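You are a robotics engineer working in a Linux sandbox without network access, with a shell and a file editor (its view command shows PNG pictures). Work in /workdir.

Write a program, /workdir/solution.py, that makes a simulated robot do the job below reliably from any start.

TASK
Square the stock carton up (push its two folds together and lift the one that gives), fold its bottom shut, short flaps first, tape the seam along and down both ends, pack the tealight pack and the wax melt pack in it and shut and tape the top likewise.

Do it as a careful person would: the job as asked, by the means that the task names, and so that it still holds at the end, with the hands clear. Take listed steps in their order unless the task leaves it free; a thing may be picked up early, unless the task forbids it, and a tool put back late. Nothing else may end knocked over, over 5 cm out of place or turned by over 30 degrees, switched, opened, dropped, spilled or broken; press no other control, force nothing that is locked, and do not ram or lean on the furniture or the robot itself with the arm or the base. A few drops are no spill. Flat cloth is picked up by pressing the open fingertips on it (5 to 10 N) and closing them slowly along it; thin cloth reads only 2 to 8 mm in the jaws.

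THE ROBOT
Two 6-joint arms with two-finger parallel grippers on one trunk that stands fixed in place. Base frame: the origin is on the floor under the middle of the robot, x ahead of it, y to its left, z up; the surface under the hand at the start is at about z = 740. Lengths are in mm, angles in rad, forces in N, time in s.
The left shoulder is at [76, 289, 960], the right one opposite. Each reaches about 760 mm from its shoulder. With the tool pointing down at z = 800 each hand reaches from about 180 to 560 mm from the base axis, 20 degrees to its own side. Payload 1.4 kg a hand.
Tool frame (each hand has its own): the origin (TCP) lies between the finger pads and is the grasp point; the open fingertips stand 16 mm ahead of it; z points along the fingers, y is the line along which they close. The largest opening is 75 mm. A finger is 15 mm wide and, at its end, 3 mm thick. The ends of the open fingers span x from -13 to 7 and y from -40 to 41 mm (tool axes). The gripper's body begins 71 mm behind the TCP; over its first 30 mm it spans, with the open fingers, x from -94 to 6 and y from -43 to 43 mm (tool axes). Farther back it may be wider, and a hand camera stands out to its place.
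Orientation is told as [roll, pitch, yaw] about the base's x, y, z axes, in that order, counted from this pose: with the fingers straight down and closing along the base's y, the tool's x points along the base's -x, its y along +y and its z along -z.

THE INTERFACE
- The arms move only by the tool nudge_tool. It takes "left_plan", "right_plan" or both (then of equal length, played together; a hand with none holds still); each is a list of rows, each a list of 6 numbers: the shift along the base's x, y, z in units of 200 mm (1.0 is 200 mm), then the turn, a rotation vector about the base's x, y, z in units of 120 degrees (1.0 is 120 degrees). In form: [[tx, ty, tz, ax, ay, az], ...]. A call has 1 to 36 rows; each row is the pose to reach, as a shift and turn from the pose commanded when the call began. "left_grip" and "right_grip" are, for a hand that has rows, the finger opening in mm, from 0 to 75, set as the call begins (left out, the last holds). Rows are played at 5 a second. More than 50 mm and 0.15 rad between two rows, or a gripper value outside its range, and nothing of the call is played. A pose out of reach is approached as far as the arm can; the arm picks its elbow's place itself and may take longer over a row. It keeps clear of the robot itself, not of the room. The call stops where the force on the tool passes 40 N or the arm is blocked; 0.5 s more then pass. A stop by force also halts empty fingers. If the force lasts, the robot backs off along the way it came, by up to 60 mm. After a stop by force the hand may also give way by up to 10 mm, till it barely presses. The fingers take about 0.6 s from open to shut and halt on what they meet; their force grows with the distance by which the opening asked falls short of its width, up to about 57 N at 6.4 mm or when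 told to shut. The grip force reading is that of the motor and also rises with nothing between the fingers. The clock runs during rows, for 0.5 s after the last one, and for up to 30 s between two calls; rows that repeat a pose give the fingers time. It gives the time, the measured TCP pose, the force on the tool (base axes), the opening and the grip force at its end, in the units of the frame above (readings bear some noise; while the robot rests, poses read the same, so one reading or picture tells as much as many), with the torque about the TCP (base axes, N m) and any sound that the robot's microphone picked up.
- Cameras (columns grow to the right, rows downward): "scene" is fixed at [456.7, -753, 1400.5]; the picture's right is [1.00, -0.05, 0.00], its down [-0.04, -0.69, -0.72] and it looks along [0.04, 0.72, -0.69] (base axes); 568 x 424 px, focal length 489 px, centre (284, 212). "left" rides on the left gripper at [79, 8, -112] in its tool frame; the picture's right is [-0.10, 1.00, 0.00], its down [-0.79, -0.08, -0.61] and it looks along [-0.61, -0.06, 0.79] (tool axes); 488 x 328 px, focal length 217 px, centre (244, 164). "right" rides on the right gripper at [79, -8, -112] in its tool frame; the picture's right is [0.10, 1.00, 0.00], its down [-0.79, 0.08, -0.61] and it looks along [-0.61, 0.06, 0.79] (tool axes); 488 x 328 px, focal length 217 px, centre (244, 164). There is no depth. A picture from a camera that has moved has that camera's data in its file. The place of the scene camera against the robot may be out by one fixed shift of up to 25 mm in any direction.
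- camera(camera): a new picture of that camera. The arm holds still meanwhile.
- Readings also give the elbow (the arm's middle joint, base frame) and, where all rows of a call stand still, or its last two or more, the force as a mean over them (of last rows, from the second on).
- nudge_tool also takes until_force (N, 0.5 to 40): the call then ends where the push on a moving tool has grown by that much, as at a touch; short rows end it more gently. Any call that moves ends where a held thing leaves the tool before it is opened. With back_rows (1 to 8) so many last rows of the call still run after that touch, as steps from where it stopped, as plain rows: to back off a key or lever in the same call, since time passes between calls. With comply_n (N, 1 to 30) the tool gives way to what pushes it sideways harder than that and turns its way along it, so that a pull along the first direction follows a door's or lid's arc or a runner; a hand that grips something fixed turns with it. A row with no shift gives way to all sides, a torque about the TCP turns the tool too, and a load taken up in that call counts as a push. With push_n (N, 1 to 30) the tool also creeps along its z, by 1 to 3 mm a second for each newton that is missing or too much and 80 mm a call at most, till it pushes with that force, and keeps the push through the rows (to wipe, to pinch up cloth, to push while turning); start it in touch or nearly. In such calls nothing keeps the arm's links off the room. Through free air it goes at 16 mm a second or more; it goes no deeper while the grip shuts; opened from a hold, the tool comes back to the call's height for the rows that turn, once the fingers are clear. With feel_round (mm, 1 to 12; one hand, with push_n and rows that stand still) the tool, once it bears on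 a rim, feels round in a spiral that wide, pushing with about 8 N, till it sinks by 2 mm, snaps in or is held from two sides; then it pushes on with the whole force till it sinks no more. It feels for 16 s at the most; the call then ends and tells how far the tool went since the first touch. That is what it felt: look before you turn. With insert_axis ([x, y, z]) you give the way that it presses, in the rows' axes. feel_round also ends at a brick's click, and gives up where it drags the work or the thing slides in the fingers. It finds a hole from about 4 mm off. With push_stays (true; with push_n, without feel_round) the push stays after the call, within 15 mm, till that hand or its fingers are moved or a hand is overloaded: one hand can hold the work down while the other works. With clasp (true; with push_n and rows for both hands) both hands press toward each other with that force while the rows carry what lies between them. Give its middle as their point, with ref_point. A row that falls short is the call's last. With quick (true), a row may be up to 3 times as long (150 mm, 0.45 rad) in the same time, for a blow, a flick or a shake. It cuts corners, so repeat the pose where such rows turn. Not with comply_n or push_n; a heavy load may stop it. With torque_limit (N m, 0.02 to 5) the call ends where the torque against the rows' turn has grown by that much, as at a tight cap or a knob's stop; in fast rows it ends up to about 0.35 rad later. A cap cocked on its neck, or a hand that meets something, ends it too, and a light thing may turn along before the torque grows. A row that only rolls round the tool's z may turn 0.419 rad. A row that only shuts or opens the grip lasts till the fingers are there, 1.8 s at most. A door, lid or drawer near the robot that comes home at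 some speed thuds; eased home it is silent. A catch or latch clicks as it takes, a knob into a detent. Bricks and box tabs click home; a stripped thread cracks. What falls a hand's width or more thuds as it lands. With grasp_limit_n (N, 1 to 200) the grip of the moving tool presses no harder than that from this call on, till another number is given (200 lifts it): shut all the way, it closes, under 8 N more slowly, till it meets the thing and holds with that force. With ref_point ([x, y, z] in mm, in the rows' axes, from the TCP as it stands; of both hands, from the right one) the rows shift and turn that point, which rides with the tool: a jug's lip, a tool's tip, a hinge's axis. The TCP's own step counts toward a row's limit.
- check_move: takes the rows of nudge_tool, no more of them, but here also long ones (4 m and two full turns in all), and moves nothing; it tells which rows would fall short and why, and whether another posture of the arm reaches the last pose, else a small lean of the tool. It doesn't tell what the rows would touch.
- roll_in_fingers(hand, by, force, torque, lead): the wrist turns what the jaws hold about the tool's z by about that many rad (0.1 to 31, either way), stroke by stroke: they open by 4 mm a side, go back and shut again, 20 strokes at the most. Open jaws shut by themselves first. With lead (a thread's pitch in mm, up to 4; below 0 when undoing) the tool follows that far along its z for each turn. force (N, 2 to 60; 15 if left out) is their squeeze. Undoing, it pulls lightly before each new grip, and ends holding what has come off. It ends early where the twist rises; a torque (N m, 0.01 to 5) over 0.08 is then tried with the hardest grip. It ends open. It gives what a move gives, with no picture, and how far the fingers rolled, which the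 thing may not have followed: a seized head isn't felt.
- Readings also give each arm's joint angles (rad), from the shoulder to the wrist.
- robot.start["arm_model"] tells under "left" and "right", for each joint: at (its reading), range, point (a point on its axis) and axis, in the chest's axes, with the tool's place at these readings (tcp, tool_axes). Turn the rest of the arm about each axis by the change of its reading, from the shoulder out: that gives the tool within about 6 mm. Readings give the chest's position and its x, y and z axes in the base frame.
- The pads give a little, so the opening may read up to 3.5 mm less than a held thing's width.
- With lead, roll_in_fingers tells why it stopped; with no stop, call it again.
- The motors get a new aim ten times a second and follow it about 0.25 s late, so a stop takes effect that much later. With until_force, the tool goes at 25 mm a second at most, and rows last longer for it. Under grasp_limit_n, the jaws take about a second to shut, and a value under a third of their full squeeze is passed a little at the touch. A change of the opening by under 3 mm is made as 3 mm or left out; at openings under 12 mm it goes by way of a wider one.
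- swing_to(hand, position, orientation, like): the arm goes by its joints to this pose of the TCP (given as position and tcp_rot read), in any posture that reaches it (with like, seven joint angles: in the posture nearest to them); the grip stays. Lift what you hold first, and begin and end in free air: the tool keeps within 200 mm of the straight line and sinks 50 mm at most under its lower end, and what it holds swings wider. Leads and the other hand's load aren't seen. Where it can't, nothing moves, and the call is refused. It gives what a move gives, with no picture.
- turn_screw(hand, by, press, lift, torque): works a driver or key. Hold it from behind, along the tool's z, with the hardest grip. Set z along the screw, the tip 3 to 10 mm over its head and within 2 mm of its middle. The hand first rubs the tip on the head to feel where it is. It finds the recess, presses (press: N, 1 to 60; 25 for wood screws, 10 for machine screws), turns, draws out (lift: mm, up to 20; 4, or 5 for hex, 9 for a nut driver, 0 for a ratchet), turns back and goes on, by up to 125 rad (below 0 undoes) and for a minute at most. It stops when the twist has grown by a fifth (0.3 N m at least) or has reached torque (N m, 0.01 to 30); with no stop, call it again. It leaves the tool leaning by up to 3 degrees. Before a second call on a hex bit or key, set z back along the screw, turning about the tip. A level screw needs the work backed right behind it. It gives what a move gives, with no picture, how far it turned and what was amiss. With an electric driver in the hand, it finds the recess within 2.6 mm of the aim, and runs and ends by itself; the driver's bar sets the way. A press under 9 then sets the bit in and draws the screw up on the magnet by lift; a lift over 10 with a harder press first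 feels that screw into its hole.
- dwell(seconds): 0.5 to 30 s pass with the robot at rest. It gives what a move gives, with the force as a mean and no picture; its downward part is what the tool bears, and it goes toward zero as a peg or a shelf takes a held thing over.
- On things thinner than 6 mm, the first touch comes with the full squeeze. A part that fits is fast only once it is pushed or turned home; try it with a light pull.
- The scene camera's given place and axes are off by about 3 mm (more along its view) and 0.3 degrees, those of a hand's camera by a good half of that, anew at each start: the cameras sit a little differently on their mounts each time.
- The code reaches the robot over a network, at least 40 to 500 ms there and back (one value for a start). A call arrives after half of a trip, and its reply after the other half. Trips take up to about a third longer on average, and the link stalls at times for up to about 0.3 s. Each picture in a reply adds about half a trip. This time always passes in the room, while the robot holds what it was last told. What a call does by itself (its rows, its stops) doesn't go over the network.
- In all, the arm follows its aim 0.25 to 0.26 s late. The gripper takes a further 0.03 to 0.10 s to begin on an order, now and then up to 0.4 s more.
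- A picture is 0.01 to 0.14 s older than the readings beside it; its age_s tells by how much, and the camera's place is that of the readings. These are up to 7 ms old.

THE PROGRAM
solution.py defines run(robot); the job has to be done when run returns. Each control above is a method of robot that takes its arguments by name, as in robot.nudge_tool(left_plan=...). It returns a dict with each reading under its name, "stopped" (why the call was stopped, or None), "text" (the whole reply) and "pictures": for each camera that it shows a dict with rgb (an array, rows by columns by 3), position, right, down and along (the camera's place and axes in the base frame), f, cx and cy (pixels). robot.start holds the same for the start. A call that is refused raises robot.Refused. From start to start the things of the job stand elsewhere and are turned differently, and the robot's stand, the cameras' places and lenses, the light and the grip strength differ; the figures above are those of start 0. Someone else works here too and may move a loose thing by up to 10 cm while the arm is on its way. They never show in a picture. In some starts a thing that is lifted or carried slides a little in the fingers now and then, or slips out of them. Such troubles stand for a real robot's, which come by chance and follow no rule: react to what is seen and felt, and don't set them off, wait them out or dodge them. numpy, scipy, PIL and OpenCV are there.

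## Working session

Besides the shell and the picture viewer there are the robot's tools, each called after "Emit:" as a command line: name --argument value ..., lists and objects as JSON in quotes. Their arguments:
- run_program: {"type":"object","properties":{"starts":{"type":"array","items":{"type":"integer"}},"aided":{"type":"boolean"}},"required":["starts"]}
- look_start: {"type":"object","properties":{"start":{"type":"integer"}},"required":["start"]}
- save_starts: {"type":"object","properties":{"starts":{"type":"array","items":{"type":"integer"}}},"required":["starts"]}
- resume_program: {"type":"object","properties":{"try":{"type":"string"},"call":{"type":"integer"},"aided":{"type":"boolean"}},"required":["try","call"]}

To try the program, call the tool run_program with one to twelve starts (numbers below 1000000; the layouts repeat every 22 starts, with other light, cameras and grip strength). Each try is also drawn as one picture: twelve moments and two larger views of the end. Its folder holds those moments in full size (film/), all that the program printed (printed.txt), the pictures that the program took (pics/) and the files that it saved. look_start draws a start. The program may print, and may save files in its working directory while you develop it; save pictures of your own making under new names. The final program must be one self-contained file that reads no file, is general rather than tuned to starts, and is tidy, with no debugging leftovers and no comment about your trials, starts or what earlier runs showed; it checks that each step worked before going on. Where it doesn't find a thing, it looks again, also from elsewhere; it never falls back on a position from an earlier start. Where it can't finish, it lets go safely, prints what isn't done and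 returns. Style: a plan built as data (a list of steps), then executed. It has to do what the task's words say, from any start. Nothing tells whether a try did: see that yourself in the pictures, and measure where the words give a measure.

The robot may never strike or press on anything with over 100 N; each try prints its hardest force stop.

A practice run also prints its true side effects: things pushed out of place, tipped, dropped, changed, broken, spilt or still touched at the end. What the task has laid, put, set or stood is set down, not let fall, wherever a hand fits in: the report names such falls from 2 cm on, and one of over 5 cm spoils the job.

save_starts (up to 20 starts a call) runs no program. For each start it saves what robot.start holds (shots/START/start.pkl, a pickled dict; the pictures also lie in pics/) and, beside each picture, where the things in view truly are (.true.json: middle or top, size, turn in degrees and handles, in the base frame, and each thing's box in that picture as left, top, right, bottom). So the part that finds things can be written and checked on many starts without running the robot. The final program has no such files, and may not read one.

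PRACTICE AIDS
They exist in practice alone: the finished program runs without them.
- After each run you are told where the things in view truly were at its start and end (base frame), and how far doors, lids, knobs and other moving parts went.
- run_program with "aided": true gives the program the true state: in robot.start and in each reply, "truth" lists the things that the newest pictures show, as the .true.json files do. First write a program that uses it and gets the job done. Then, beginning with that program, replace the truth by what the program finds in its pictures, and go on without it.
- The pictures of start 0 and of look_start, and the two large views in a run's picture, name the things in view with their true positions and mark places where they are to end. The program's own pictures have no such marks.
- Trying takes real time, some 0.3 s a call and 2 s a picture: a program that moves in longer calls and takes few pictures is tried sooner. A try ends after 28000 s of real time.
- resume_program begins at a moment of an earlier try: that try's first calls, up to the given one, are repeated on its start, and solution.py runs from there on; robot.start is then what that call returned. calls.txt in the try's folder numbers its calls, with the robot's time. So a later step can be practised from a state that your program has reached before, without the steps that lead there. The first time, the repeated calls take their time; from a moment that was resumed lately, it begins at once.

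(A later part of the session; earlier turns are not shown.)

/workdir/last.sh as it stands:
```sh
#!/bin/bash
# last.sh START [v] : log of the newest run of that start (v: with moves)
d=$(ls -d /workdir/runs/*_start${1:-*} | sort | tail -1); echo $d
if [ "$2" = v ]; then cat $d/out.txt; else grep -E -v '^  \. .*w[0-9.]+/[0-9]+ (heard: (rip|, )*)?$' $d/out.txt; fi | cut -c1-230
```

Emit:
resume_program --try "051_start9" --call 129 --aided true

```text
start 9: the program ran to its end; ended at 347 s after 56 calls; force stops 0; side effects: none; picture: runs/053_start9/film.png
truly, at the start (base frame, mm): stock carton middle [473.0, -70.0, 742.0], turned -90.0 degrees; tealight pack middle [422.0, 255.0, 760.0], turned 95.0 degrees; stock carton inside top [428.0, -70.0, 823.0], turned -90.0 degrees; wax melt pack middle [617.0, 223.0, 758.0], turned -167.0 degrees; blue tape gun middle [502.0, -491.0, 769.0], turned 10.0 degrees; stock carton back bottom flap middle [382.0, -230.0, 751.0], turned to 0.0 degrees (shut 90.0, open 0.0); stock carton back wall middle [473.0, -230.0, 751.0], turned to 178.0 degrees (shut 90.0, open 0.0); stock carton back top flap middle [564.0, -230.0, 751.0], turned to 0.0 degrees (shut 90.0, open 0.0)
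truly, at the end (base frame, mm): stock carton middle [346.0, -294.0, 792.0], turned -38.0 degrees; tealight pack middle [391.0, 412.0, 760.0], turned -180.0 degrees; wax melt pack middle [387.0, 321.0, 758.0], turned 179.0 degrees; stock carton front top flap middle [346.0, -294.0, 884.0], turned to 1.2 degrees (shut 90.0, open 0.0); stock carton left top flap middle [211.0, -293.0, 880.0], turned to 1.1 degrees (shut 90.0, open 0.0); stock carton right top flap middle [387.0, -428.0, 880.0], turned to 0.7 degrees (shut 90.0, open 0.0); stock carton back top flap middle [252.0, -427.0, 884.0], turned to 0.9 degrees (shut 90.0, open 0.0); stock carton left wall middle [210.0, -292.0, 792.0], turned to 87.6 degrees (shut 90.0, open 0.0); stock carton right wall middle [387.0, -429.0, 792.0], turned to 87.6 degrees (shut 90.0, open 0.0); stock carton back wall middle [251.0, -427.0, 792.0], turned to 92.4 degrees (shut 90.0, open 0.0); stock carton front bottom flap middle [321.0, -326.0, 742.0], turned to 90.3 degrees (shut 90.0, open 0.0); stock carton right bottom flap middle [354.0, -405.0, 749.0], turned to 94.5 degrees (shut 90.0, open 0.0); blue tape gun middle [614.0, -291.0, 767.0], turned -72.0 degrees
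truly, parts that move: stock carton back bottom flap turns from 90 (shut) to 0 (open) degrees: 0 at the start, -0.1 to 90.5 on the way, 90.4 at the end; stock carton back wall turns from 90 (shut) to 0 (open) degrees: 178 at the start, 45 to 178 on the way, 92.4 at the end; stock carton back top flap turns from 90 (shut) to 0 (open) degrees: 0 at the start, 0 to 1.4 on the way, 0.9 at the end; stock carton left bottom flap turns from 90 (shut) to 0 (open) degrees: 0 at the start, -2.4 to 159.6 on the way, 91.3 at the end; stock carton left wall turns from 90 (shut) to 0 (open) degrees: 2 at the start, 2 to 135 on the way, 87.6 at the end; stock carton front bottom flap turns from 90 (shut) to 0 (open) degrees: 0 at the start, -1.5 to 90.4 on the way, 90.3 at the end; stock carton left top flap turns from 90 (shut) to 0 (open) degrees: 0 at the start, 0 to 2.2 on the way, 1.1 at the end; stock carton front top flap turns from 90 (shut) to 0 (open) degrees: 0 at the start, 0 to 2 on the way, 1.2 at the end
Could not tape the bottom: a pose was out of reach
Not done: tape the bottom; lay the carton on its side; stand it on its bottom; spread the top's short flaps; pack the tealight pack; pack the wax melt pack; fold the top's short flaps; fold the top's long flaps; tape the top; put the tape gun back
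```

```bash
cd /workdir && ./last.sh 9 v
```

```text
/workdir/runs/053_start9
== 8 tape the bottom call 129 t236 real 190 cpu 0
  . clasp:1119 c130 t238 |L(410,109,1000) e(-1,2,-3) F(-4,2,-2) w0.0/39 |R(431,-238,1004) e(0,-0,1) F(-6,2,-3) w0.0/40 
 carton #1 conf q0.79 (429,-69,871) yaw 3 skew 0 (90,89,27,48) TRUE (428,-72,871) yaw 3 up (0,0,-100) a 88 top -0/1/-/1 bot 96/93/47/47
  . clasp:1121 c133 t241 |L(416,64,893) e(1,1,-1) F(-7,3,-1) w0.0/38 |R(429,-195,894) e(-0,-2,1) F(-2,-1,2) w0.0/39 
  . clasp:1122 c134 t242 |L(416,55,898) e(2,33,-20) F(-7,13,-0) w0.0/39 |R(428,-186,895) e(12,-30,-10) F(3,-11,2) w0.0/38 
  . turn_to:1137 c135 t246 |L(384,-5,899) e(-35,24,-37) F(-9,8,0) w0.0/38 |R(567,-154,893) e(39,-33,5) F(8,-6,2) w0.0/38 
  . turn_to:1139 c136 t249 |L(354,7,895) e(-1,-1,1) F(3,-1,-0) w0.0/39 |R(585,-168,888) e(0,-2,-0) F(-14,3,0) w0.0/39 
  . turn_to:1140 c137 t250 |L(310,-12,996) e(2,-1,2) F(2,0,-4) w0.0/38 |R(584,-216,983) e(-0,-2,-3) F(11,-2,1) w0.0/38 
  . see_carton:863 c138 t254 |L(372,64,1084) e(0,-1,0) F(-8,5,-7) w0.0/38 |R(372,-215,1083) e(-0,-1,-0) F(2,-0,0) w0.0/38 
 carton #3 see_ q0.96 (481,-73,871) yaw 56 skew 2 (86,89,52,49) TRUE (478,-80,871) yaw 56 up (0,0,-100) a 88 top -0/1/0/1 bot 96/93/47/47
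  . take_gun:967 c141 t261 |R(394,-553,861) e(-3,0,-1) F(-2,3,1) w60.3/0 
 gun #4 q0.96 (421,-504,50) TRUE (418,-501,769) 51.0 tilt 0
  . take_gun:977 c143 t263 |R(397,-559,762) e(-2,-1,0) F(0,1,1) w60.3/0 
  . take_gun:979 c144 t265 |R(397,-558,761) e(-2,-1,-1) F(1,-1,2) w21.8/56 
  . take_gun:982 c145 t267 |R(400,-562,850) e(-7,-7,-14) F(-2,2,-7) w21.8/56 
  . draw_tape:1316 c146 t268 |L(415,-27,1039) e(2,1,2) F(7,-6,3) w74.9/0 
 carton #5 conf q0.88 (480,-77,871) yaw 56 skew -1 (81,89,48,47) TRUE (478,-80,871) yaw 56 up (0,0,-100) a 88 top -0/1/-/1 bot 96/93/47/47
  . draw_tape:1318 c148 t271 |L(408,-23,949) e(21,-19,39) F(2,0,10) w74.9/0 
  . draw_tape:1319 c149 t275 |L(404,-17,926) e(74,-66,97) F(-0,2,25) w44.5/0 
  . draw_tape:1322 c150 t283 |R(668,-191,1178) e(6,-0,-33) F(-2,-0,-5) w21.8/56 
  . draw_tape:1323 c151 t284 |R(606,-148,1165) e(4,1,-31) F(12,0,0) w21.8/56 
  . draw_tape:1324 c152 t286 |R(606,-148,1142) e(3,2,-33) F(7,0,-1) w21.8/56 
  . draw_tape:1325 c153 t287 |R(607,-149,1136) e(1,2,-14) F(7,0,2) w21.8/56 heard: rip
  . draw_tape:1326 c154 t289 |R(652,-185,1062) e(-0,0,-36) F(-1,1,-0) w21.8/56 heard: snap
  . draw_tape:1328 c155 t291 |R(637,-172,1061) e(23,-25,-14) F(9,-3,-5) w21.8/56 |L(406,-19,928) e(59,-55,94) F(-6,5,23) w44.6/0 
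  . draw_tape:1332 c156 t293 |R(637,-168,1090) e(28,-28,-12) F(-2,-4,-8) w21.8/56 heard: rip
  . draw_tape:1332 c157 t294 |R(638,-168,1108) e(29,-27,-16) F(4,-4,-8) w21.8/56 heard: rip
  . draw_tape:1333 c158 t296 |R(610,-150,1138) e(4,-1,-37) F(2,-1,-4) w21.8/56 |L(404,-18,926) e(74,-67,97) F(-2,2,24) w44.6/0 
  . draw_tape:1335 c159 t298 |R(597,-143,1137) e(-0,-1,15) F(4,-1,5) w21.8/56 heard: rip
  . draw_tape:1335 c160 t300 |R(566,-120,1141) e(4,-4,19) F(8,-0,4) w21.8/56 heard: rip
  . draw_tape:1335 c161 t302 |R(511,-82,1140) e(5,-2,24) F(5,0,5) w21.8/56 heard: rip
  . draw_tape:1335 c162 t304 |R(457,-45,1135) e(8,-2,29) F(5,1,3) w21.8/56 heard: rip
  . draw_tape:1337 c163 t307 |L(409,-25,960) e(0,0,0) F(0,1,-2) w44.8/0 left hand out of reach, approached as far as the arm can: row 13 (row 13: the arm would meet the other arm; short by 8.0 mm and 0.017 rad)
PRINT Could not tape the bottom: a pose was out of reach
  . back_off:1384 c164 t308 |L(409,-25,961) e(0,0,0) F(0,-0,-3) w59.9/0 left hand out of reach, approached as far as the arm can: row 1 (row 1: the arm would meet the other arm; short by 11.0 mm and 0.017 rad)
  . see_carton:863 c165 t311 |L(377,64,1093) e(-1,-3,9) F(-9,4,-8) w59.9/0 |R(378,-210,1075) e(0,3,-9) F(-4,1,-6) w21.8/56 heard: snap
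 carton #7 see_ q0.40 (300,-310,871) yaw -34 skew 5 (-8,85,65,15) TRUE (307,-354,793) yaw 56 up (0,0,100) a 88 top -0/1/1/1 bot -/91/90/90
  . see_carton:863 c169 t315 |L(351,32,1043) e(-1,-1,-1) F(5,-2,4) w59.9/0 |R(355,-181,1037) e(3,-1,-7) F(6,0,1) w21.8/56 
 carton #9 see_ q0.52 (298,-378,871) yaw -43 skew -9 (86,89,45,0) TRUE (307,-354,793) yaw 56 up (0,-0,100) a 88 top -0/1/1/1 bot -/91/90/90
  . see_carton:863 c172 t319 |L(438,96,1092) e(-0,-1,1) F(-2,0,-2) w59.9/0 |R(430,-238,1079) e(-7,5,-12) F(-9,0,-11) w21.8/56 
 carton #11 see_ q0.68 (307,-351,871) yaw 56 skew -2 (85,88,16,30) TRUE (307,-354,793) yaw 56 up (0,-0,100) a 88 top -0/1/1/1 bot -/91/90/90
PRINT Not done: tape the bottom; lay the carton on its side; stand it on its bottom; spread the top's short flaps; pack the tealight pack; pack the wax melt pack; fold the top's short flaps; fold the top's long flaps; tape the top
  . take_gun:967 c175 t325 |R(398,-559,862) e(-1,-2,0) F(1,0,1) w59.8/0 
 gun #12 q0.51 (600,-298,-84) TRUE (607,-296,767) -71.0 tilt 176
  . see_gun:958 c177 t328 |R(340,-490,965) e(1,-0,-1) F(6,-5,2) w59.8/0 
 gun #13 q0.15 (541,-259,132) TRUE (609,-295,767) -71.0 tilt 175
  . see_gun:958 c179 t332 |R(317,-641,983) e(-0,0,1) F(-1,2,-1) w59.8/0 
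 gun #14 q0.38 (604,-296,-87) None
  . see_gun:958 c181 t336 |R(291,-608,942) e(-0,2,1) F(1,0,2) w59.8/0 
 gun #15 q0.35 (604,-297,-86) None
  !! reach see_gun:958 right -0.49 [[-0.91, 1.05, 0.24, 2.02, 1.26, -2.45]]
  . see_gun:958 c183 t340 |R(409,-728,960) e(48,-79,-12) F(-4,4,-1) w59.8/0 
 gun #16 q0.36 (602,-299,-85) None
  !! reach clear_hands:1390 right -0.30 [[-0.73, 0.81, 0.56, 1.84, 1.32, -1.96]]
  . clear_hands:1390 c185 t347 |L(331,300,1010) e(1,-0,-0) F(1,-1,1) w59.9/0 |R(330,-300,1010) e(-0,-0,0) F(4,-2,4) w59.8/0 
== end call 185 real 330
```

View /workdir/runs/053_start9/film.png

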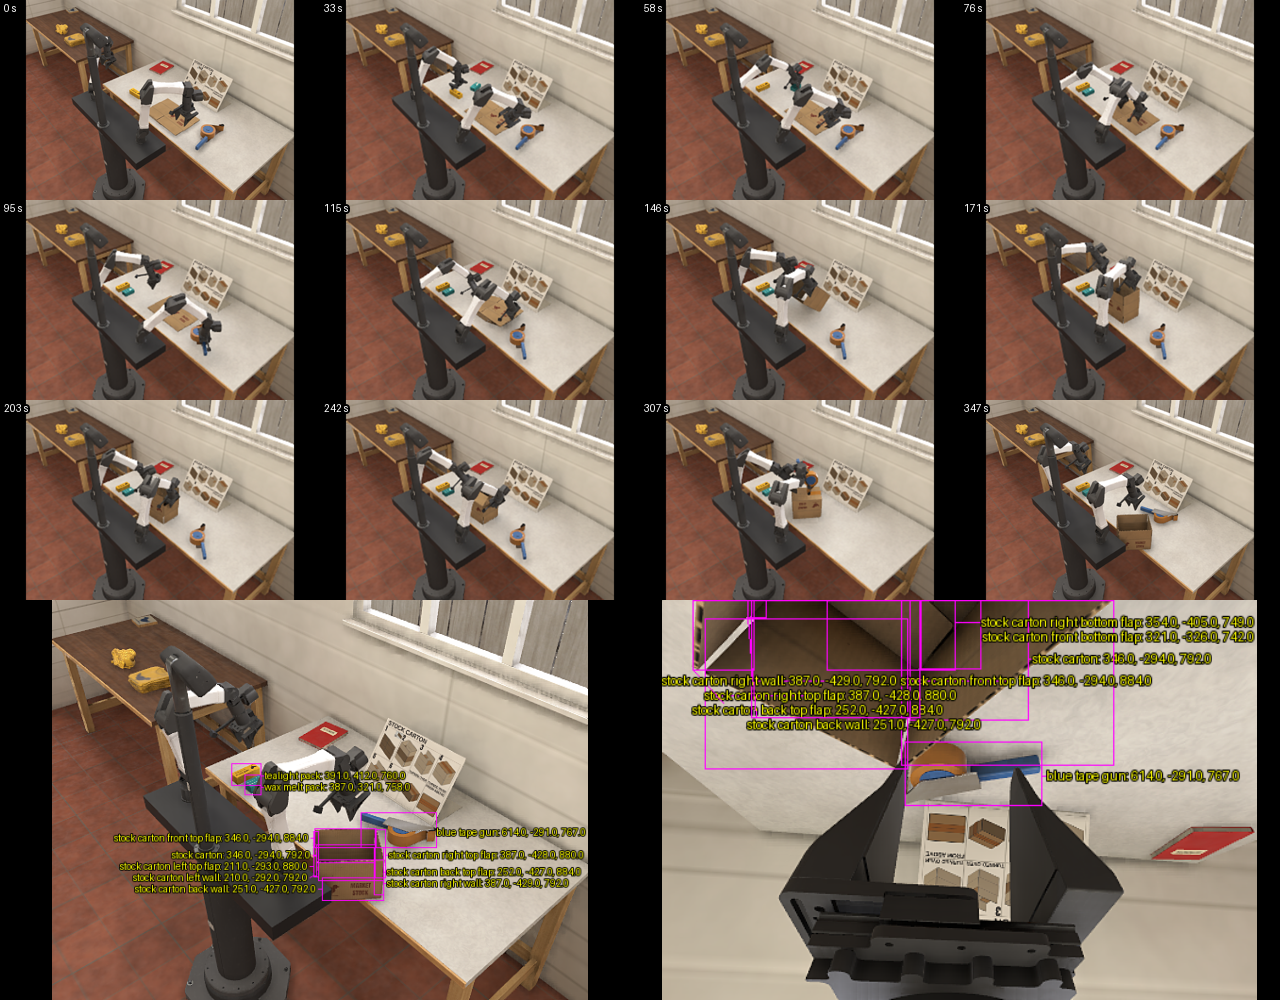

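```bash
cd /workdir && cat tape.py | head -120; cat coll.py | head -80
```

```text
class Roller:
    """steers the gun's roller along the carton"""
    def __init__(s,b,K,G): s.b,s.K,s.G=b,K,G; s.o=K[0]+55*Z; s.A=np.column_stack([K[1],K[2],Z]); s.off=V(0,0,0)
    def now(s):
        r,Rg=roller_at(s.b,s.G); x=Rg[:,0]; return s.A.T@(r-s.o),np.degrees(np.arctan2(-x@s.K[1],-x[2]))
    def go(s,*pts,free=(0,1,0),step=10):
        """pts: (along,z,lean,F along,F up)"""
        b=s.b; n=s.K[1]
        b.go(right=[gun_loaded(b,s.o+s.A@(V(a,0,z)+s.off),n,lam,s.G,s.A@V(Fa,0,Fz)) for a,z,lam,Fa,Fz in pts],step=step,astep=0.08)
        x,l=s.now(); a,z,lam=pts[-1][:3]; s.off+=0.8*np.clip(V(a,0,z)-x,-12,12)*free
        heard=' '.join(re.findall(r'heard: (.*)',b.last['text']))
        print(f'  to {pts[-1]} at',I(x),'%.0f'%l,'off',I(s.off),'F',I(s.A.T@b.force('right')),heard)
        return x
from kin import *
def sind(a): return np.sin(np.radians(a))
def cosd(a): return np.cos(np.radians(a))
def seg(a,b,n): return np.linspace(V(*a),V(*b),n)
def parts(h,pose,w):
    p,R=pose; P={}
    poly=[(5,16),(-7,16),(-30,-18),(-55,-45),(-92,-65),(-92,-78),(7,-78),(5,16)]
    e=np.vstack([seg(a,b,8) for a,b in zip(poly,poly[1:])]); th=np.interp(e[:,1],[-70,16],[26,3])
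    for nm,s in(('f+',1),('f-',-1)):
        q=np.vstack([np.c_[e[:,0],s*(w/2+k*th),e[:,1]] for k in(0,1)]); P[nm]=(q[q[:,2]<0]@R.T+p,0); P['t'+nm[1]]=(q[q[:,2]>=0]@R.T+p,0)
    P['body']=(np.array([(x,y,z) for x in np.linspace(-94,6,6) for y in np.linspace(-43,43,7) for z in(-71,-86,-101)])@R.T+p,0)
    cy=8*-SGN[h]
    P['rod']=(seg((-20,0,-115),(85,cy,-118),15)@R.T+p,6); P['cam']=(V(85,cy,-118)[None]@R.T+p,17)
    P['wrist']=(seg((-44,0,-110),(-44,0,-166),4)@R.T+p,32)
    _,_,J,_=fk(h,ik(h,p,R)[0],True); P['motor']=(seg(J[3],J[4],4),38); P['forearm']=(seg(J[2],J[3],14),28)
    return P
def plates(K,fl,low=131):
    """upper flaps: fl=(left,right,near,far) angles"""
    c,n,f=K; B={}
    for nm,o,t,half,hh,a in(('L',n*110,f,77,47,fl[0]),('R',-n*110,f,77,47,fl[1]),('N',-f*80,n,109,51,fl[2]),('F',f*80,n,109,51,fl[3])):
        m=unit(o); d=cosd(a)*Z-sind(a)*m; e=cosd(a)*m+sind(a)*Z
        B[nm]=(c+o+hh*Z+40*d+1.75*e,np.column_stack([d,t,e]),V(40,half,1.75))
        B[nm.lower()]=(c+o+1.75*m+(hh-low)/2*Z,np.column_stack([Z,t,m]),V((hh+low)/2,half+5,1.75))
    return B
def dist(P,B,lim=25):
    o={}
    for a,(q,r) in P.items():
        for k,(c,R,s) in B.items():
            d=np.abs((q-c)@R)-s; d=(np.linalg.norm(np.maximum(d,0),axis=1)+np.minimum(d.max(1),0)).min()-r
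            if d<lim: o[a+':'+k]=int(round(d))
    return o
def report(tag,h,pose,w,K,fl,low=131): print(tag,'m %.2f'%ik(h,*pose)[1],dist(parts(h,pose,w),plates(K,fl,low)))
def apart(A,B):
    return min((np.linalg.norm(q[:,None]-p[None],axis=2).min()-r-s,a,b) for a,(q,r) in A.items() for b,(p,s) in B.items())
```

```bash
cd /workdir && cat clasp.py | sed -n 1,140p; cat dry2.py
```

```text
def axes(yaw): n=rot(Z,yaw)@Y; return n,np.cross(n,Z)
def yaw_of(n): return np.degrees(np.arctan2(-n[0],n[1]))
def clasp_pose(h,m,yaw,F=0,gap=0,out=None,W=0,side=32):
    """m: point between the two tips"""
    n,f=axes(yaw)
    if out is None: out=22+(0.65 if h=='right' else -0.5)*yaw
    return loaded(h,at(m-SGN[h]*(115.5+gap)*n,leaning(h,n,side,out)@rz(np.radians(0.4*yaw*(h=='left')))),SGN[h]*F*n+W*Z)
def turn(b,K,goal,yaw):
    c,n,f=K; y0=yaw_of(n); g=V(*goal,c[2])
    def P(h,s,F=0,gap=0,dz=0): return clasp_pose(h,c+(g-c)*s+(10+dz)*Z,y0+(yaw-y0)*s,F,gap)
    b.go(**{h:b.arc(h,P(h,0,gap=50,dz=110)) for h in HANDS},grip={'left':0,'right':0})
    b.go(**{h:[P(h,0,gap=20),P(h,0,gap=5)] for h in HANDS},tag='near')
    b.go(**{h:P(h,0,9) for h in HANDS},tag='clasp',step=10)
    b.go(**{h:[P(h,s,9) for s in np.linspace(0.125,1.06,8)] for h in HANDS},tag='turn',step=12,astep=0.07,hold=1)
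    b.go(**{h:[P(h,1),P(h,1,gap=20)] for h in HANDS},step=12,tag='let go')
    b.go(**{h:clasp_pose(h,g+100*Z-60*axes(yaw)[1],yaw,gap=50,out=35+(0.6 if h=='right' else -0.5)*yaw) for h in HANDS})
def side_pose(K,along,z,F=0,side=55):
    c,n,f=K; d=-n*cosd(54)-f*sind(54); R=tool(d*sind(62)-Z*cosd(62),x=-Z)@rz(-1.48)
    return loaded('left',at(c+along*n+side*f+(55+z)*Z,R),-F*(Z+0.1*f))
def take_gun(b,G):
    a=gun_grip(READY,1,*G)
    b.go(right=b.arc('right',up(a,110)),grip={'right':60}); b.go(right=a,step=20,hold=1); b.settle('gun',right=a)
    b.grip(right=0,tag='shut'); b.go(right=up(a,90),tag='lift')
def tape(b,K,G):
    T=Roller(b,K,G); c,n,f=K; A=(1,1,1); S=(1,1,0); U=(0,1,1)
    def lam(al): return int(np.interp(al,[-100,100],[0,49]))
    b.go(right=b.arc('right',gun_loaded(b,c+55*Z-190*n+70*Z,n,-5,G),n=14))
    T.go((-95,45,-5,0,0),free=A,step=25); T.go((-95,25,-5,0,0),free=A); b.look('left','scene')
    x=T.go((-95,12,-5,0,-1.8),free=S); T.o=T.o+(x[2]-12)*Z; b.look('left')
    T.go((-95,25,-5,0,0),(-145,25,-5,0,0),(-145,-52,-8,0,0),free=A,step=20)
    x=T.go((-125.5,-52,-8,0,0),(-125.5,-52,-8,5.5,0),free=U); T.o=T.o+(x[0]+124)*n
    for z in (-30,-8): T.go((-125.5,z,-8,5.5,0),free=U)
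    T.go((-125.5,-5,-8,1,0),(-123,8,-8,0.5,0),(-116,14,-5,0,0),(-108,13,-3,0,0),free=S)
    T.go((-106,12,0,0,-7),free=S)
    for al in (-80,-50,-15): T.go((al,12,lam(al),0,-7),free=S)
    tape2(b,K,G,T)
def tape2(b,K,G,T):
    c,n,f=K; A=(1,1,1); S=(1,1,0); U=(0,1,1)
    def lam(al): return int(np.interp(al,[-100,100],[0,49]))
    def see(): print('     tip',I(T.A.T@(b.tip('left')-T.o)),'F',I(T.A.T@b.force('left')),'w',b.last['right_grip_width'],[t['centre'] for k,t in b.T.items() if 'gun' in k])
    see(); b.go(left=[press_pose(K,70,0,3),press_pose(K,75,30)],step=15); see()
    b.go(left=[side_pose(K,60,50,side=80),side_pose(K,25,25)],grip={'left':0},tag='aside'); see()
    b.go(left=side_pose(K,25,0,3),step=10,hold=1); see()
    b.go(left=side_pose(K,25,0,18),step=10,tag='side'); see()
    for al in (25,65,85,102): T.go((al,12,lam(al),0,-7),free=S); see()
    T.go((104,12,49,0,-1),(116,14,49,0,0),(126,8,49,0,0),(128,-4,49,0,0),free=U); see()
    T.go((125.5,-8,49,-5,0),free=U); see()
    for z in (-30,-52): T.go((125.5,z,49,-5,0),free=U); see()
    for l in (40,31,22): T.go((125.5,-52,l,-4,0),free=U)
    T.go((150,-52,22,0,0)); T.go((175,-20,22,0,0),(175,30,22,0,0)); box(b,['scene','left'])
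def put_gun(b,G):
    a=gun_grip(READY,1,*G)
    b.go(right=b.arc('right',up(b.cmd['right'],50),gun_loaded(b,V(560,-230,1010),unit(V(-1,2,0)),-5,G),loaded('right',up(a,130),3.9*Z),n=8),tag='back')
    b.go(right=[up(a,25),up(a,-2)],step=15,hold=1,tag='down'); b.grip(right=60); b.go(right=up(a,110))
def roll2(b,K,goal=(420,-100),final=515):
    c,n,f=K; y0=yaw_of(n); m0=c-58*f+10*Z; m1=V(goal[0]-58,goal[1],m0[2])
    def P(h,s,F=0,gap=0,dz=0): return clasp_pose(h,m0+(m1-m0)*s+dz*Z,y0*(1-s),F,gap)
    b.go(**{h:b.arc(h,clasp_pose(h,m0+100*Z-20*f,y0,gap=50,out=30+(0.5 if h=='right' else -0.5)*y0)) for h in HANDS},grip={'left':0,'right':0})
    b.go(**{h:[P(h,0,gap=20),P(h,0,gap=5)] for h in HANDS},tag='near')
    b.go(**{h:P(h,0,9) for h in HANDS},tag='clasp',step=10)
    b.go(**{h:[P(h,s,9) for s in np.linspace(0.125,1,8)] for h in HANDS},tag='turn',step=12,astep=0.07,hold=1); box(b,['scene'])
    def Q(h,th,F=9,gap=0,dx=0,dz=0):
        e=V(goal[0]+83.5-np.interp(th,[0,35],[0,40])+dx,goal[1],740+dz); m=e+rot(Y,th)@V(-141.5,0,141)
        return clasp_pose(h,m,0,F,gap,out=np.interp(th,[0,90],[25,35]),W=0.5)
    for A in ((10,20,30),(40,50,60),(70,80,90)):
        b.go(**{h:[Q(h,a) for a in A] for h in HANDS},step=12,hold=1,tag=str(A[-1])); box(b,['scene'])
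    dx=final-(goal[0]+83.5-40+131)
    b.go(**{h:Q(h,90,dx=dx,dz=-2) for h in HANDS},step=12,hold=1,tag='pull'); box(b,['scene'])
    b.go(**{h:[Q(h,90,0,0,dx),Q(h,90,0,25,dx),Q(h,90,0,50,dx-60,80)] for h in HANDS},step=15,tag='free')
"""dry2.py LAYOUT... : kinematic dry run: reach, arm-arm, hand-table, hand-carton on travel"""
import sys,os,pickle,json
os.environ['DRY']='1'; os.makedirs('/tmp/dry',exist_ok=True); os.chdir('/tmp/dry')
SRC=''.join(open('/workdir/src/'+f).read() for f in sorted(os.listdir('/workdir/src')) if f[0]<'z' and f.endswith('.py'))
exec(SRC)
def seg(a,b,n): return np.linspace(vec(*a),vec(*b),n)
def parts(h,pose,w):
    p,R=pose; P={}
    poly=[(5,16),(-7,16),(-30,-18),(-55,-45),(-92,-65),(-92,-78),(7,-78),(5,16)]
    e=np.vstack([seg(a,b,5) for a,b in zip(poly,poly[1:])]); th=np.interp(e[:,1],[-70,16],[20,3])
    q=np.vstack([np.c_[e[:,0],s*(w/2+k*th),e[:,1]] for k in(0,1) for s in(1,-1)]); P['fing']=(q[q[:,2]<0]@R.T+p,0); P['tip']=(q[q[:,2]>=0]@R.T+p,0)
    P['body']=(np.array([(x,y,z) for x in np.linspace(-94,6,4) for y in np.linspace(-43,43,4) for z in(-71,-101)])@R.T+p,0)
    cy=8*SIDE[h]; P['rod']=(seg((-20,0,-115),(85,cy,-118),8)@R.T+p,6); P['cam']=(vec(85,cy,-118)[None]@R.T+p,17)
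    P['wrist']=(seg((-44,0,-110),(-44,0,-166),3)@R.T+p,32)
    J=chain(h,inverse(h,pose)[0])[1]; P['motor']=(seg(J[3],J[4],3),38); P['fore']=(seg(J[2],J[3],10),28)
    return P
def to_block(q,B):
    c=B.mean(0); A=np.array([B[4]-B[0],B[2]-B[0],B[1]-B[0]])/2; s=np.linalg.norm(A,axis=1); d=np.abs((q-c)@(A/s[:,None]).T)-s
    return (np.linalg.norm(np.maximum(d,0),axis=1)+np.minimum(d.max(1),0)).min()
def apart(A,B):
    f=lambda P:(np.vstack([q for q,r in P.values()]),np.concatenate([[r]*len(q) for q,r in P.values()]))
    (a,ra),(b,rb)=f(A),f(B); return (np.linalg.norm(a[:,None]-b[None],axis=2)-ra[:,None]-rb[None]).min()
class Fake:
    class Refused(Exception): pass
    def __init__(s,i): s.start=pickle.load(open(f'/workdir/shots/{i}/start.pkl','rb')); s.s=dict(s.start,text=''); s.n=0; s.rows=0
    def nudge_tool(s,**a):
        s.s=dict(s.s); s.n+=1
        for h in HANDS:
            if h+'_plan' in a:
                r=vec(*a[h+'_plan'][-1]); R=spin(r[3:]*np.radians(120))@Rotation.from_euler('xyz',s.s[h+'_tcp_rot']).as_matrix()
                s.s[h+'_position']=list(vec(*s.s[h+'_position'])+r[:3]*200); s.s[h+'_tcp_rot']=list(Rotation.from_matrix(R).as_euler('xyz')); n=len(a[h+'_plan'])
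                if h+'_grip' in a: s.s[h+'_grip_width']=a[h+'_grip']
        s.rows+=n; return s.s
    def swing_to(s,**k): return s.s
def require(*a): pass
Arms.look=lambda s,*h:[]
Pack.find=lambda s,v:True
Job.find_gun=lambda s,v:True
def find_carton(v,e): return e,1
def tape_cover(*a): return [1]
FRICTION=LOAD_FRICTION=SAG=np.zeros(6)
go0=Arms.go; seen={}
def go(s,paths,step=30,turn=0.1,grip=None,*a,**k):
    f=sys._getframe(1); trav=False
    while f.f_code.co_name in('go','travel','grip','settle','watch','roll','shut','along_top','see_carton','see_pack'): trav|=f.f_code.co_name=='travel'; f=f.f_back
    w=f'{f.f_code.co_name}:'+SRC.split('\n')[f.f_lineno-1].strip()[:60]
    P={h:p if isinstance(p,list) else [p] for h,p in paths.items()}
    keys=[{h:p[min(i,len(p)-1)] for h,p in P.items()} for i in range(max(map(len,P.values())))]
    bad={}
    def note(k,v,lim):
        if v<lim: bad[k]=min(bad.get(k,1e9),v)
    for row in filled([{h:s.aim[h] for h in P}]+keys,30,0.15):
        H={}
        for h in HANDS:
            pose=row.get(h,s.aim[h]); q,m=inverse(h,pose); H[h]=parts(h,pose,s.opening(h))
            if h not in row: continue
            j=np.argmin(np.r_[q-LIMITS[:,0],LIMITS[:,1]-q]); note(f'{h[0]} reach'+('span' if min((q-LIMITS[:,0]).min(),(LIMITS[:,1]-q).min())>m else f'q{j%6}{"-+"[j//6]}'),100*m,3)
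            for n,(q,r) in H[h].items():
                if n not in('tip','fing'): note(f'{h[0]} {n}-table',q[:,2].min()-r-740,8)
                note(f'{h[0]} {n}-platform',np.maximum(q[:,0]-170,q[:,2]-880).min()-r,15)
                if trav and J.carton is not None and f.f_code.co_name not in('survey',):
                    c=EXP[0] or J.carton; note(f'{h[0]} {n}-carton',min(to_block(q,B) for B in c.parts)-r,12)
                if trav:
                    for p in J.packs.values():
                        if p.values[0] is not None and not J.set_down: note(f'{h[0]} {n}-{p.name[:3]}',to_block(q,p.model(p.values)[0][2][0])-r,8)
        if trav or len(P)==2: note('arms',apart(*H.values()),62)
    if bad:
        o=f"{STEP[0]:2d} {w} {({k:round(float(v)) for k,v in bad.items()})}"; key=(STEP[0],w,tuple(bad))
        if key not in seen: print(LAY,o)
        seen[key]=1
    return go0(s,paths,step,turn,grip,*a,**k)
Arms.go=go; EXP=[None]; STEP=[0]
sc0=Job.see_carton
def sc(s,*e):
    EXP[0]=e[0] if e else None; r=sc0(s,*e); EXP[0]=None; return r
Job.see_carton=sc
EDGE={4:380,12:380,8:230,15:230,17:230,18:230}
last=int(os.environ.get('LAST',99))
for LAY in map(int,sys.argv[1:]):
    T={t['name']:t for c in('scene','left','right') for t in json.load(open(f'/workdir/shots/{LAY}/pics/000_{c}.true.json'))['things']}
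    F=Fake(LAY); J=Job(F); C=true_carton(list(T.values())); STEP[0]=0
    J.arms.travel({h:within_reach(h,raised(J.arms.aim[h],30)) for h in HANDS})
    for spots in SURVEY: J.arms.travel({h:lookout(h,vec(*sp,TABLE),o) for h,(sp,o) in spots.items()})
    J.carton=Carton([*C['c'][:2],C['yaw'],FLAT,*OPEN],False,OPEN); J.edge=EDGE.get(LAY,280); g=T.get('blue tape gun',dict(centre=(502,-541),yaw=10)); J.gun=vec(*g['centre'][:2],g['yaw'])
    for p in J.packs.values(): p.values=vec(*T[p.name]['centre'][:2],T[p.name]['yaw'])
    for STEP[0],(n,s,*a) in list(enumerate(PLAN))[1:last+1]: s(J,*a)
    if last==99: J.clear_hands(); print(LAY,'calls',F.n,'rows',F.rows)
```

```bash
cd /workdir && cat runs/045_start9/out.txt | cut -c1-200 | tail -70
```

```text
resume 126.9 127.4
  box (461,-85,871) u (-2,-100,-0) v (-0,0,-100) a 88.1 n 11 err 1.1 bb=47 fb=47 lb=89 rb=95
[near] t=131.9 | L (461,43,893) e(3,-1,-0) F(1,1,1) w0 | R (454,-214,900) e(2,-1,7) F(2,-0,2) w0
[clasp] t=133.6 | L (459,36,895) e(9,36,-20) F(-2,10,-0) w0 | R (453,-206,900) e(10,-33,-6) F(0,-11,3) w0
[turn] t=137.6 | L (379,-2,893) e(-37,25,-44) F(-2,2,-1) w0 | R (571,-149,897) e(42,-30,10) F(-1,-4,0) w0
[let go] t=139.8 | L (356,8,893) e(-2,-1,-1) F(4,-3,-1) w0 | R (583,-168,895) e(1,-1,7) F(-9,2,-0) w0
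  box (472,-79,871) u (85,-52,-0) v (-0,0,-100) a 87.6 n 11 err 1.5 bb=47 fb=47 lb=89 rb=95
[at gun] t=147.3 | R (451,-518,769) e(0,-1,7) F(1,0,2) w60
[shut] t=149.1 | R (451,-518,767) e(0,-1,5) F(2,-0,4) w22
[lift] t=150.5 | R (435,-514,793) e(-16,3,-9) F(-0,-0,-8) w22
[set] t=153.1 | R (394,-555,767) e(-3,-2,5) F(0,-0,4) w22
 settled gun {'right': '(0,1,-0)'}
[shut] t=168.6 | R (397,-551,761) e(-0,1,6) F(-0,-0,2) w22
[lift] t=170.0 | R (392,-559,846) e(-6,-6,-6) F(-1,0,-6) w22
[held] t=179.9 | L (395,-27,927) e(56,-52,82) F(-2,1,19) w45
  box (472,-80,870) u (85,-52,-0) v (-0,0,-100) a 87.6 n 10 err 1.2 bb=87 fb=90 lb=90 rb=95
  box (472,-80,870) u (85,-52,-0) v (-0,0,-100) a 87.6 n 10 err 1.2 bb=87 fb=90 lb=90 rb=95
  to (-95, 45, -5, 0, 0) at (-94,4,48) -6 off (-1,-3,-2) F (-10,6,-0) 
  to (-95, 25, -5, 0, 0) at (-94,1,26) -6 off (-2,-4,-3) F (-8,5,-1) 
  to (-95, 12, -5, 0, -1.8) at (-92,-1,9) -6 off (-4,-3,-3) F (0,0,-1) 
  to (-145, -52, -8, 0, 0) at (-147,0,-53) -9 off (-2,-4,-2) F (3,-0,-2) 
  to (-125.5, -52, -8, 5.5, 0) at (-119,-3,-52) -10 off (-2,-1,-3) F (-8,2,-2) rip
  to (-125.5, -30, -8, 5.5, 0) at (-122,0,-31) -10 off (-2,-1,-2) F (-6,-1,-7) 
  to (-125.5, -8, -8, 5.5, 0) at (-120,1,-9) -10 off (-2,-2,-1) F (-5,-2,-8) rip
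  to (-108, 13, -3, 0, 0) at (-111,1,16) -4 off (0,-3,-1) F (-8,5,-1) 
  to (-106, 12, 0, 0, -7) at (-102,-7,9) -2 off (-3,2,-1) F (-5,2,3) 
  to (-80, 12, 4, 0, -7) at (-84,-1,9) 3 off (-0,3,-1) F (-6,2,5) 
  to (-50, 12, 12, 0, -7) at (-52,3,11) 11 off (1,1,-1) F (-3,0,2) rip, rip
  to (-15, 12, 20, 0, -7) at (-15,1,11) 19 off (1,0,-1) F (-4,3,5) rip
     tip (68,-1,-6) F (1,-1,16) w 21.8 [[478.0, -86.0, 1086.0]]
     tip (69,3,34) F (1,-0,-3) w 21.8 [[478.0, -86.0, 1086.0]]
[aside] t=217.8 | L (479,-6,962) e(1,-0,4) F(-4,2,1) w0
     tip (19,55,32) F (4,-0,1) w 21.8 [[478.0, -86.0, 1086.0]]
     tip (19,55,7) F (1,1,7) w 21.8 [[478.0, -85.0, 1086.0]]
[side] t=222.0 | L (478,-5,932) e(28,-25,100) F(-0,2,20) w0
     tip (20,55,2) F (1,1,20) w 21.8 [[478.0, -85.0, 1086.0]]
  to (25, 12, 30, 0, -7) at (21,0,13) 30 off (4,0,-1) F (-2,3,4) rip
     tip (20,55,2) F (2,2,19) w 21.8 [[423.0, -52.0, 1084.0]]
  to (65, 12, 40, 0, -7) at (65,-0,14) 40 off (3,0,-1) F (-3,4,4) rip
     tip (20,55,2) F (1,1,19) w 21.8 [[365.0, -16.0, 1077.0]]
  to (85, 12, 45, 0, -7) at (85,-1,14) 44 off (3,1,-1) F (-2,0,4) rip
     tip (20,55,2) F (1,0,19) w 21.8 [[338.0, 0.0, 1073.0]]
  to (102, 12, 49, 0, -7) at (98,0,15) 49 off (6,1,-1) F (-0,-2,3) rip
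     tip (20,55,2) F (2,1,20) w 21.8 [[318.0, 14.0, 1067.0]]
  to (128, -4, 49, 0, 0) at (132,4,2) 49 off (6,-2,-6) F (-1,-1,0) 
     tip (20,55,2) F (0,1,18) w 21.8 [[289.0, 36.0, 1051.0]]
  to (125.5, -8, 49, -5, 0) at (116,-6,-4) 51 off (6,2,-9) F (6,-1,-4) rip
     tip (20,55,2) F (2,1,20) w 21.8 [[293.0, 26.0, 1043.0]]
  to (125.5, -30, 49, -5, 0) at (117,-2,-29) 51 off (6,3,-10) F (4,-4,-1) rip
     tip (20,55,2) F (1,0,19) w 21.8 [[296.0, 30.0, 1018.0]]
  to (125.5, -52, 49, -5, 0) at (117,1,-50) 51 off (6,3,-11) F (6,-0,-1) rip
     tip (20,55,2) F (1,1,19) w 21.8 [[297.0, 31.0, 997.0]]
  to (125.5, -52, 40, -4, 0) at (118,0,-56) 41 off (6,2,-8) F (4,-0,-9) snap
  to (125.5, -52, 31, -4, 0) at (121,8,-48) 33 off (6,-4,-11) F (5,-1,-6) 
  to (125.5, -52, 22, -4, 0) at (124,11,-40) 24 off (6,-13,-20) F (6,1,-7) 
  to (150, -52, 22, 0, 0) at (156,-9,-67) 21 off (6,-6,-20) F (-1,5,-2) 
  to (175, 30, 22, 0, 0) at (183,-2,14) 21 off (6,-4,-20) F (-0,0,-7) 
  box (468,-73,870) u (88,-48,-0) v (0,0,-100) a 87.6 n 9 err 1.3 bb=90 fb=90 lb=90
```

```bash
cd /workdir
sed -i 's/if trav or len(P)==2: note(.arms.,apart(\*H.values()),62)/note("arms",apart(*H.values()),int(os.environ.get("GAP",62)))/' dry2.py && GAP=85 python3 dry2.py 9 | cut -c1-200
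```

```text
9  2 slide_flat:self.arms.travel(each(tip, 0, 80), grip=0) {'arms': 62}
9  2 slide_flat:self.arms.go(each(lambda hand: [tip(hand, 1, 25), tip(hand,  {'arms': 84}
9  4 square_up:arms.go(squeezing([(angle, force) for angle, force in stages {'arms': 76}
9  5 stand_up:arms.travel(each(pinch, 0, 30, 156, 15, centre=here)) {'l tip-carton': 8, 'r tip-carton': 6, 'l fing-carton': 7, 'r fing-carton': 2}
9  7 fold_long_flaps:arms.travel(each(at_long_flap, carton, 0, gap=22, radius=110 {'arms': 59, 'r tip-carton': 8}
9  7 fold_long_flaps:arms.go(each(lambda hand: [at_long_flap(hand, carton, *stage {'arms': 27}
9  7 fold_long_flaps:arms.go(each(lambda hand: [at_long_flap(hand, carton, 70, ga {'arms': 57}
9  7 sc: {'arms': 82}
9  8 draw_tape:arms.go({LEFT: [over_seam(carton, 70, 0, 3), over_seam(carto {'arms': 12}
9  8 draw_tape:arms.go({LEFT: [beside_seam(carton, 60, 50, aside=80), besid {'arms': 12}
9  8 draw_tape:roll(on_wall, (104, deck, 54, 0, 1), (116, 14, 55), (126, 8, {'arms': 81}
9 10 stand_up:arms.travel(each(pinch, 0, 30, 156, 15, centre=here)) {'l tip-carton': 8, 'r tip-carton': 5, 'l fing-carton': 8, 'r fing-carton': 1}
9 15 fold_long_flaps:arms.travel(each(at_long_flap, carton, 0, gap=22, radius=110 {'arms': 59, 'l tip-carton': 8}
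9 15 fold_long_flaps:arms.go(each(lambda hand: [at_long_flap(hand, carton, *stage {'arms': 28}
9 15 fold_long_flaps:arms.go(each(lambda hand: [at_long_flap(hand, carton, 70, ga {'arms': 57}
9 15 sc: {'arms': 83}
9 16 draw_tape:arms.go({LEFT: [over_seam(carton, 70, 0, 3), over_seam(carto {'arms': 10}
9 16 draw_tape:arms.go({LEFT: [beside_seam(carton, 60, 50, aside=80), besid {'arms': 10}
9 16 draw_tape:along_top(25, 65, 85, 102) {'arms': 83}
9 16 draw_tape:roll(on_wall, (104, deck, 54, 0, 1), (116, 14, 55), (126, 8, {'arms': 57}
9 16 draw_tape:roll(on_wall, (wall, -8, 56, -5), left=beside_seam(carton, 2 {'arms': 76}
9 16 draw_tape:roll(on_wall, (wall, height, 56, -5)) {'r reachq3-': 1, 'r motor-platform': 7}
9 calls 278 rows 2486
```

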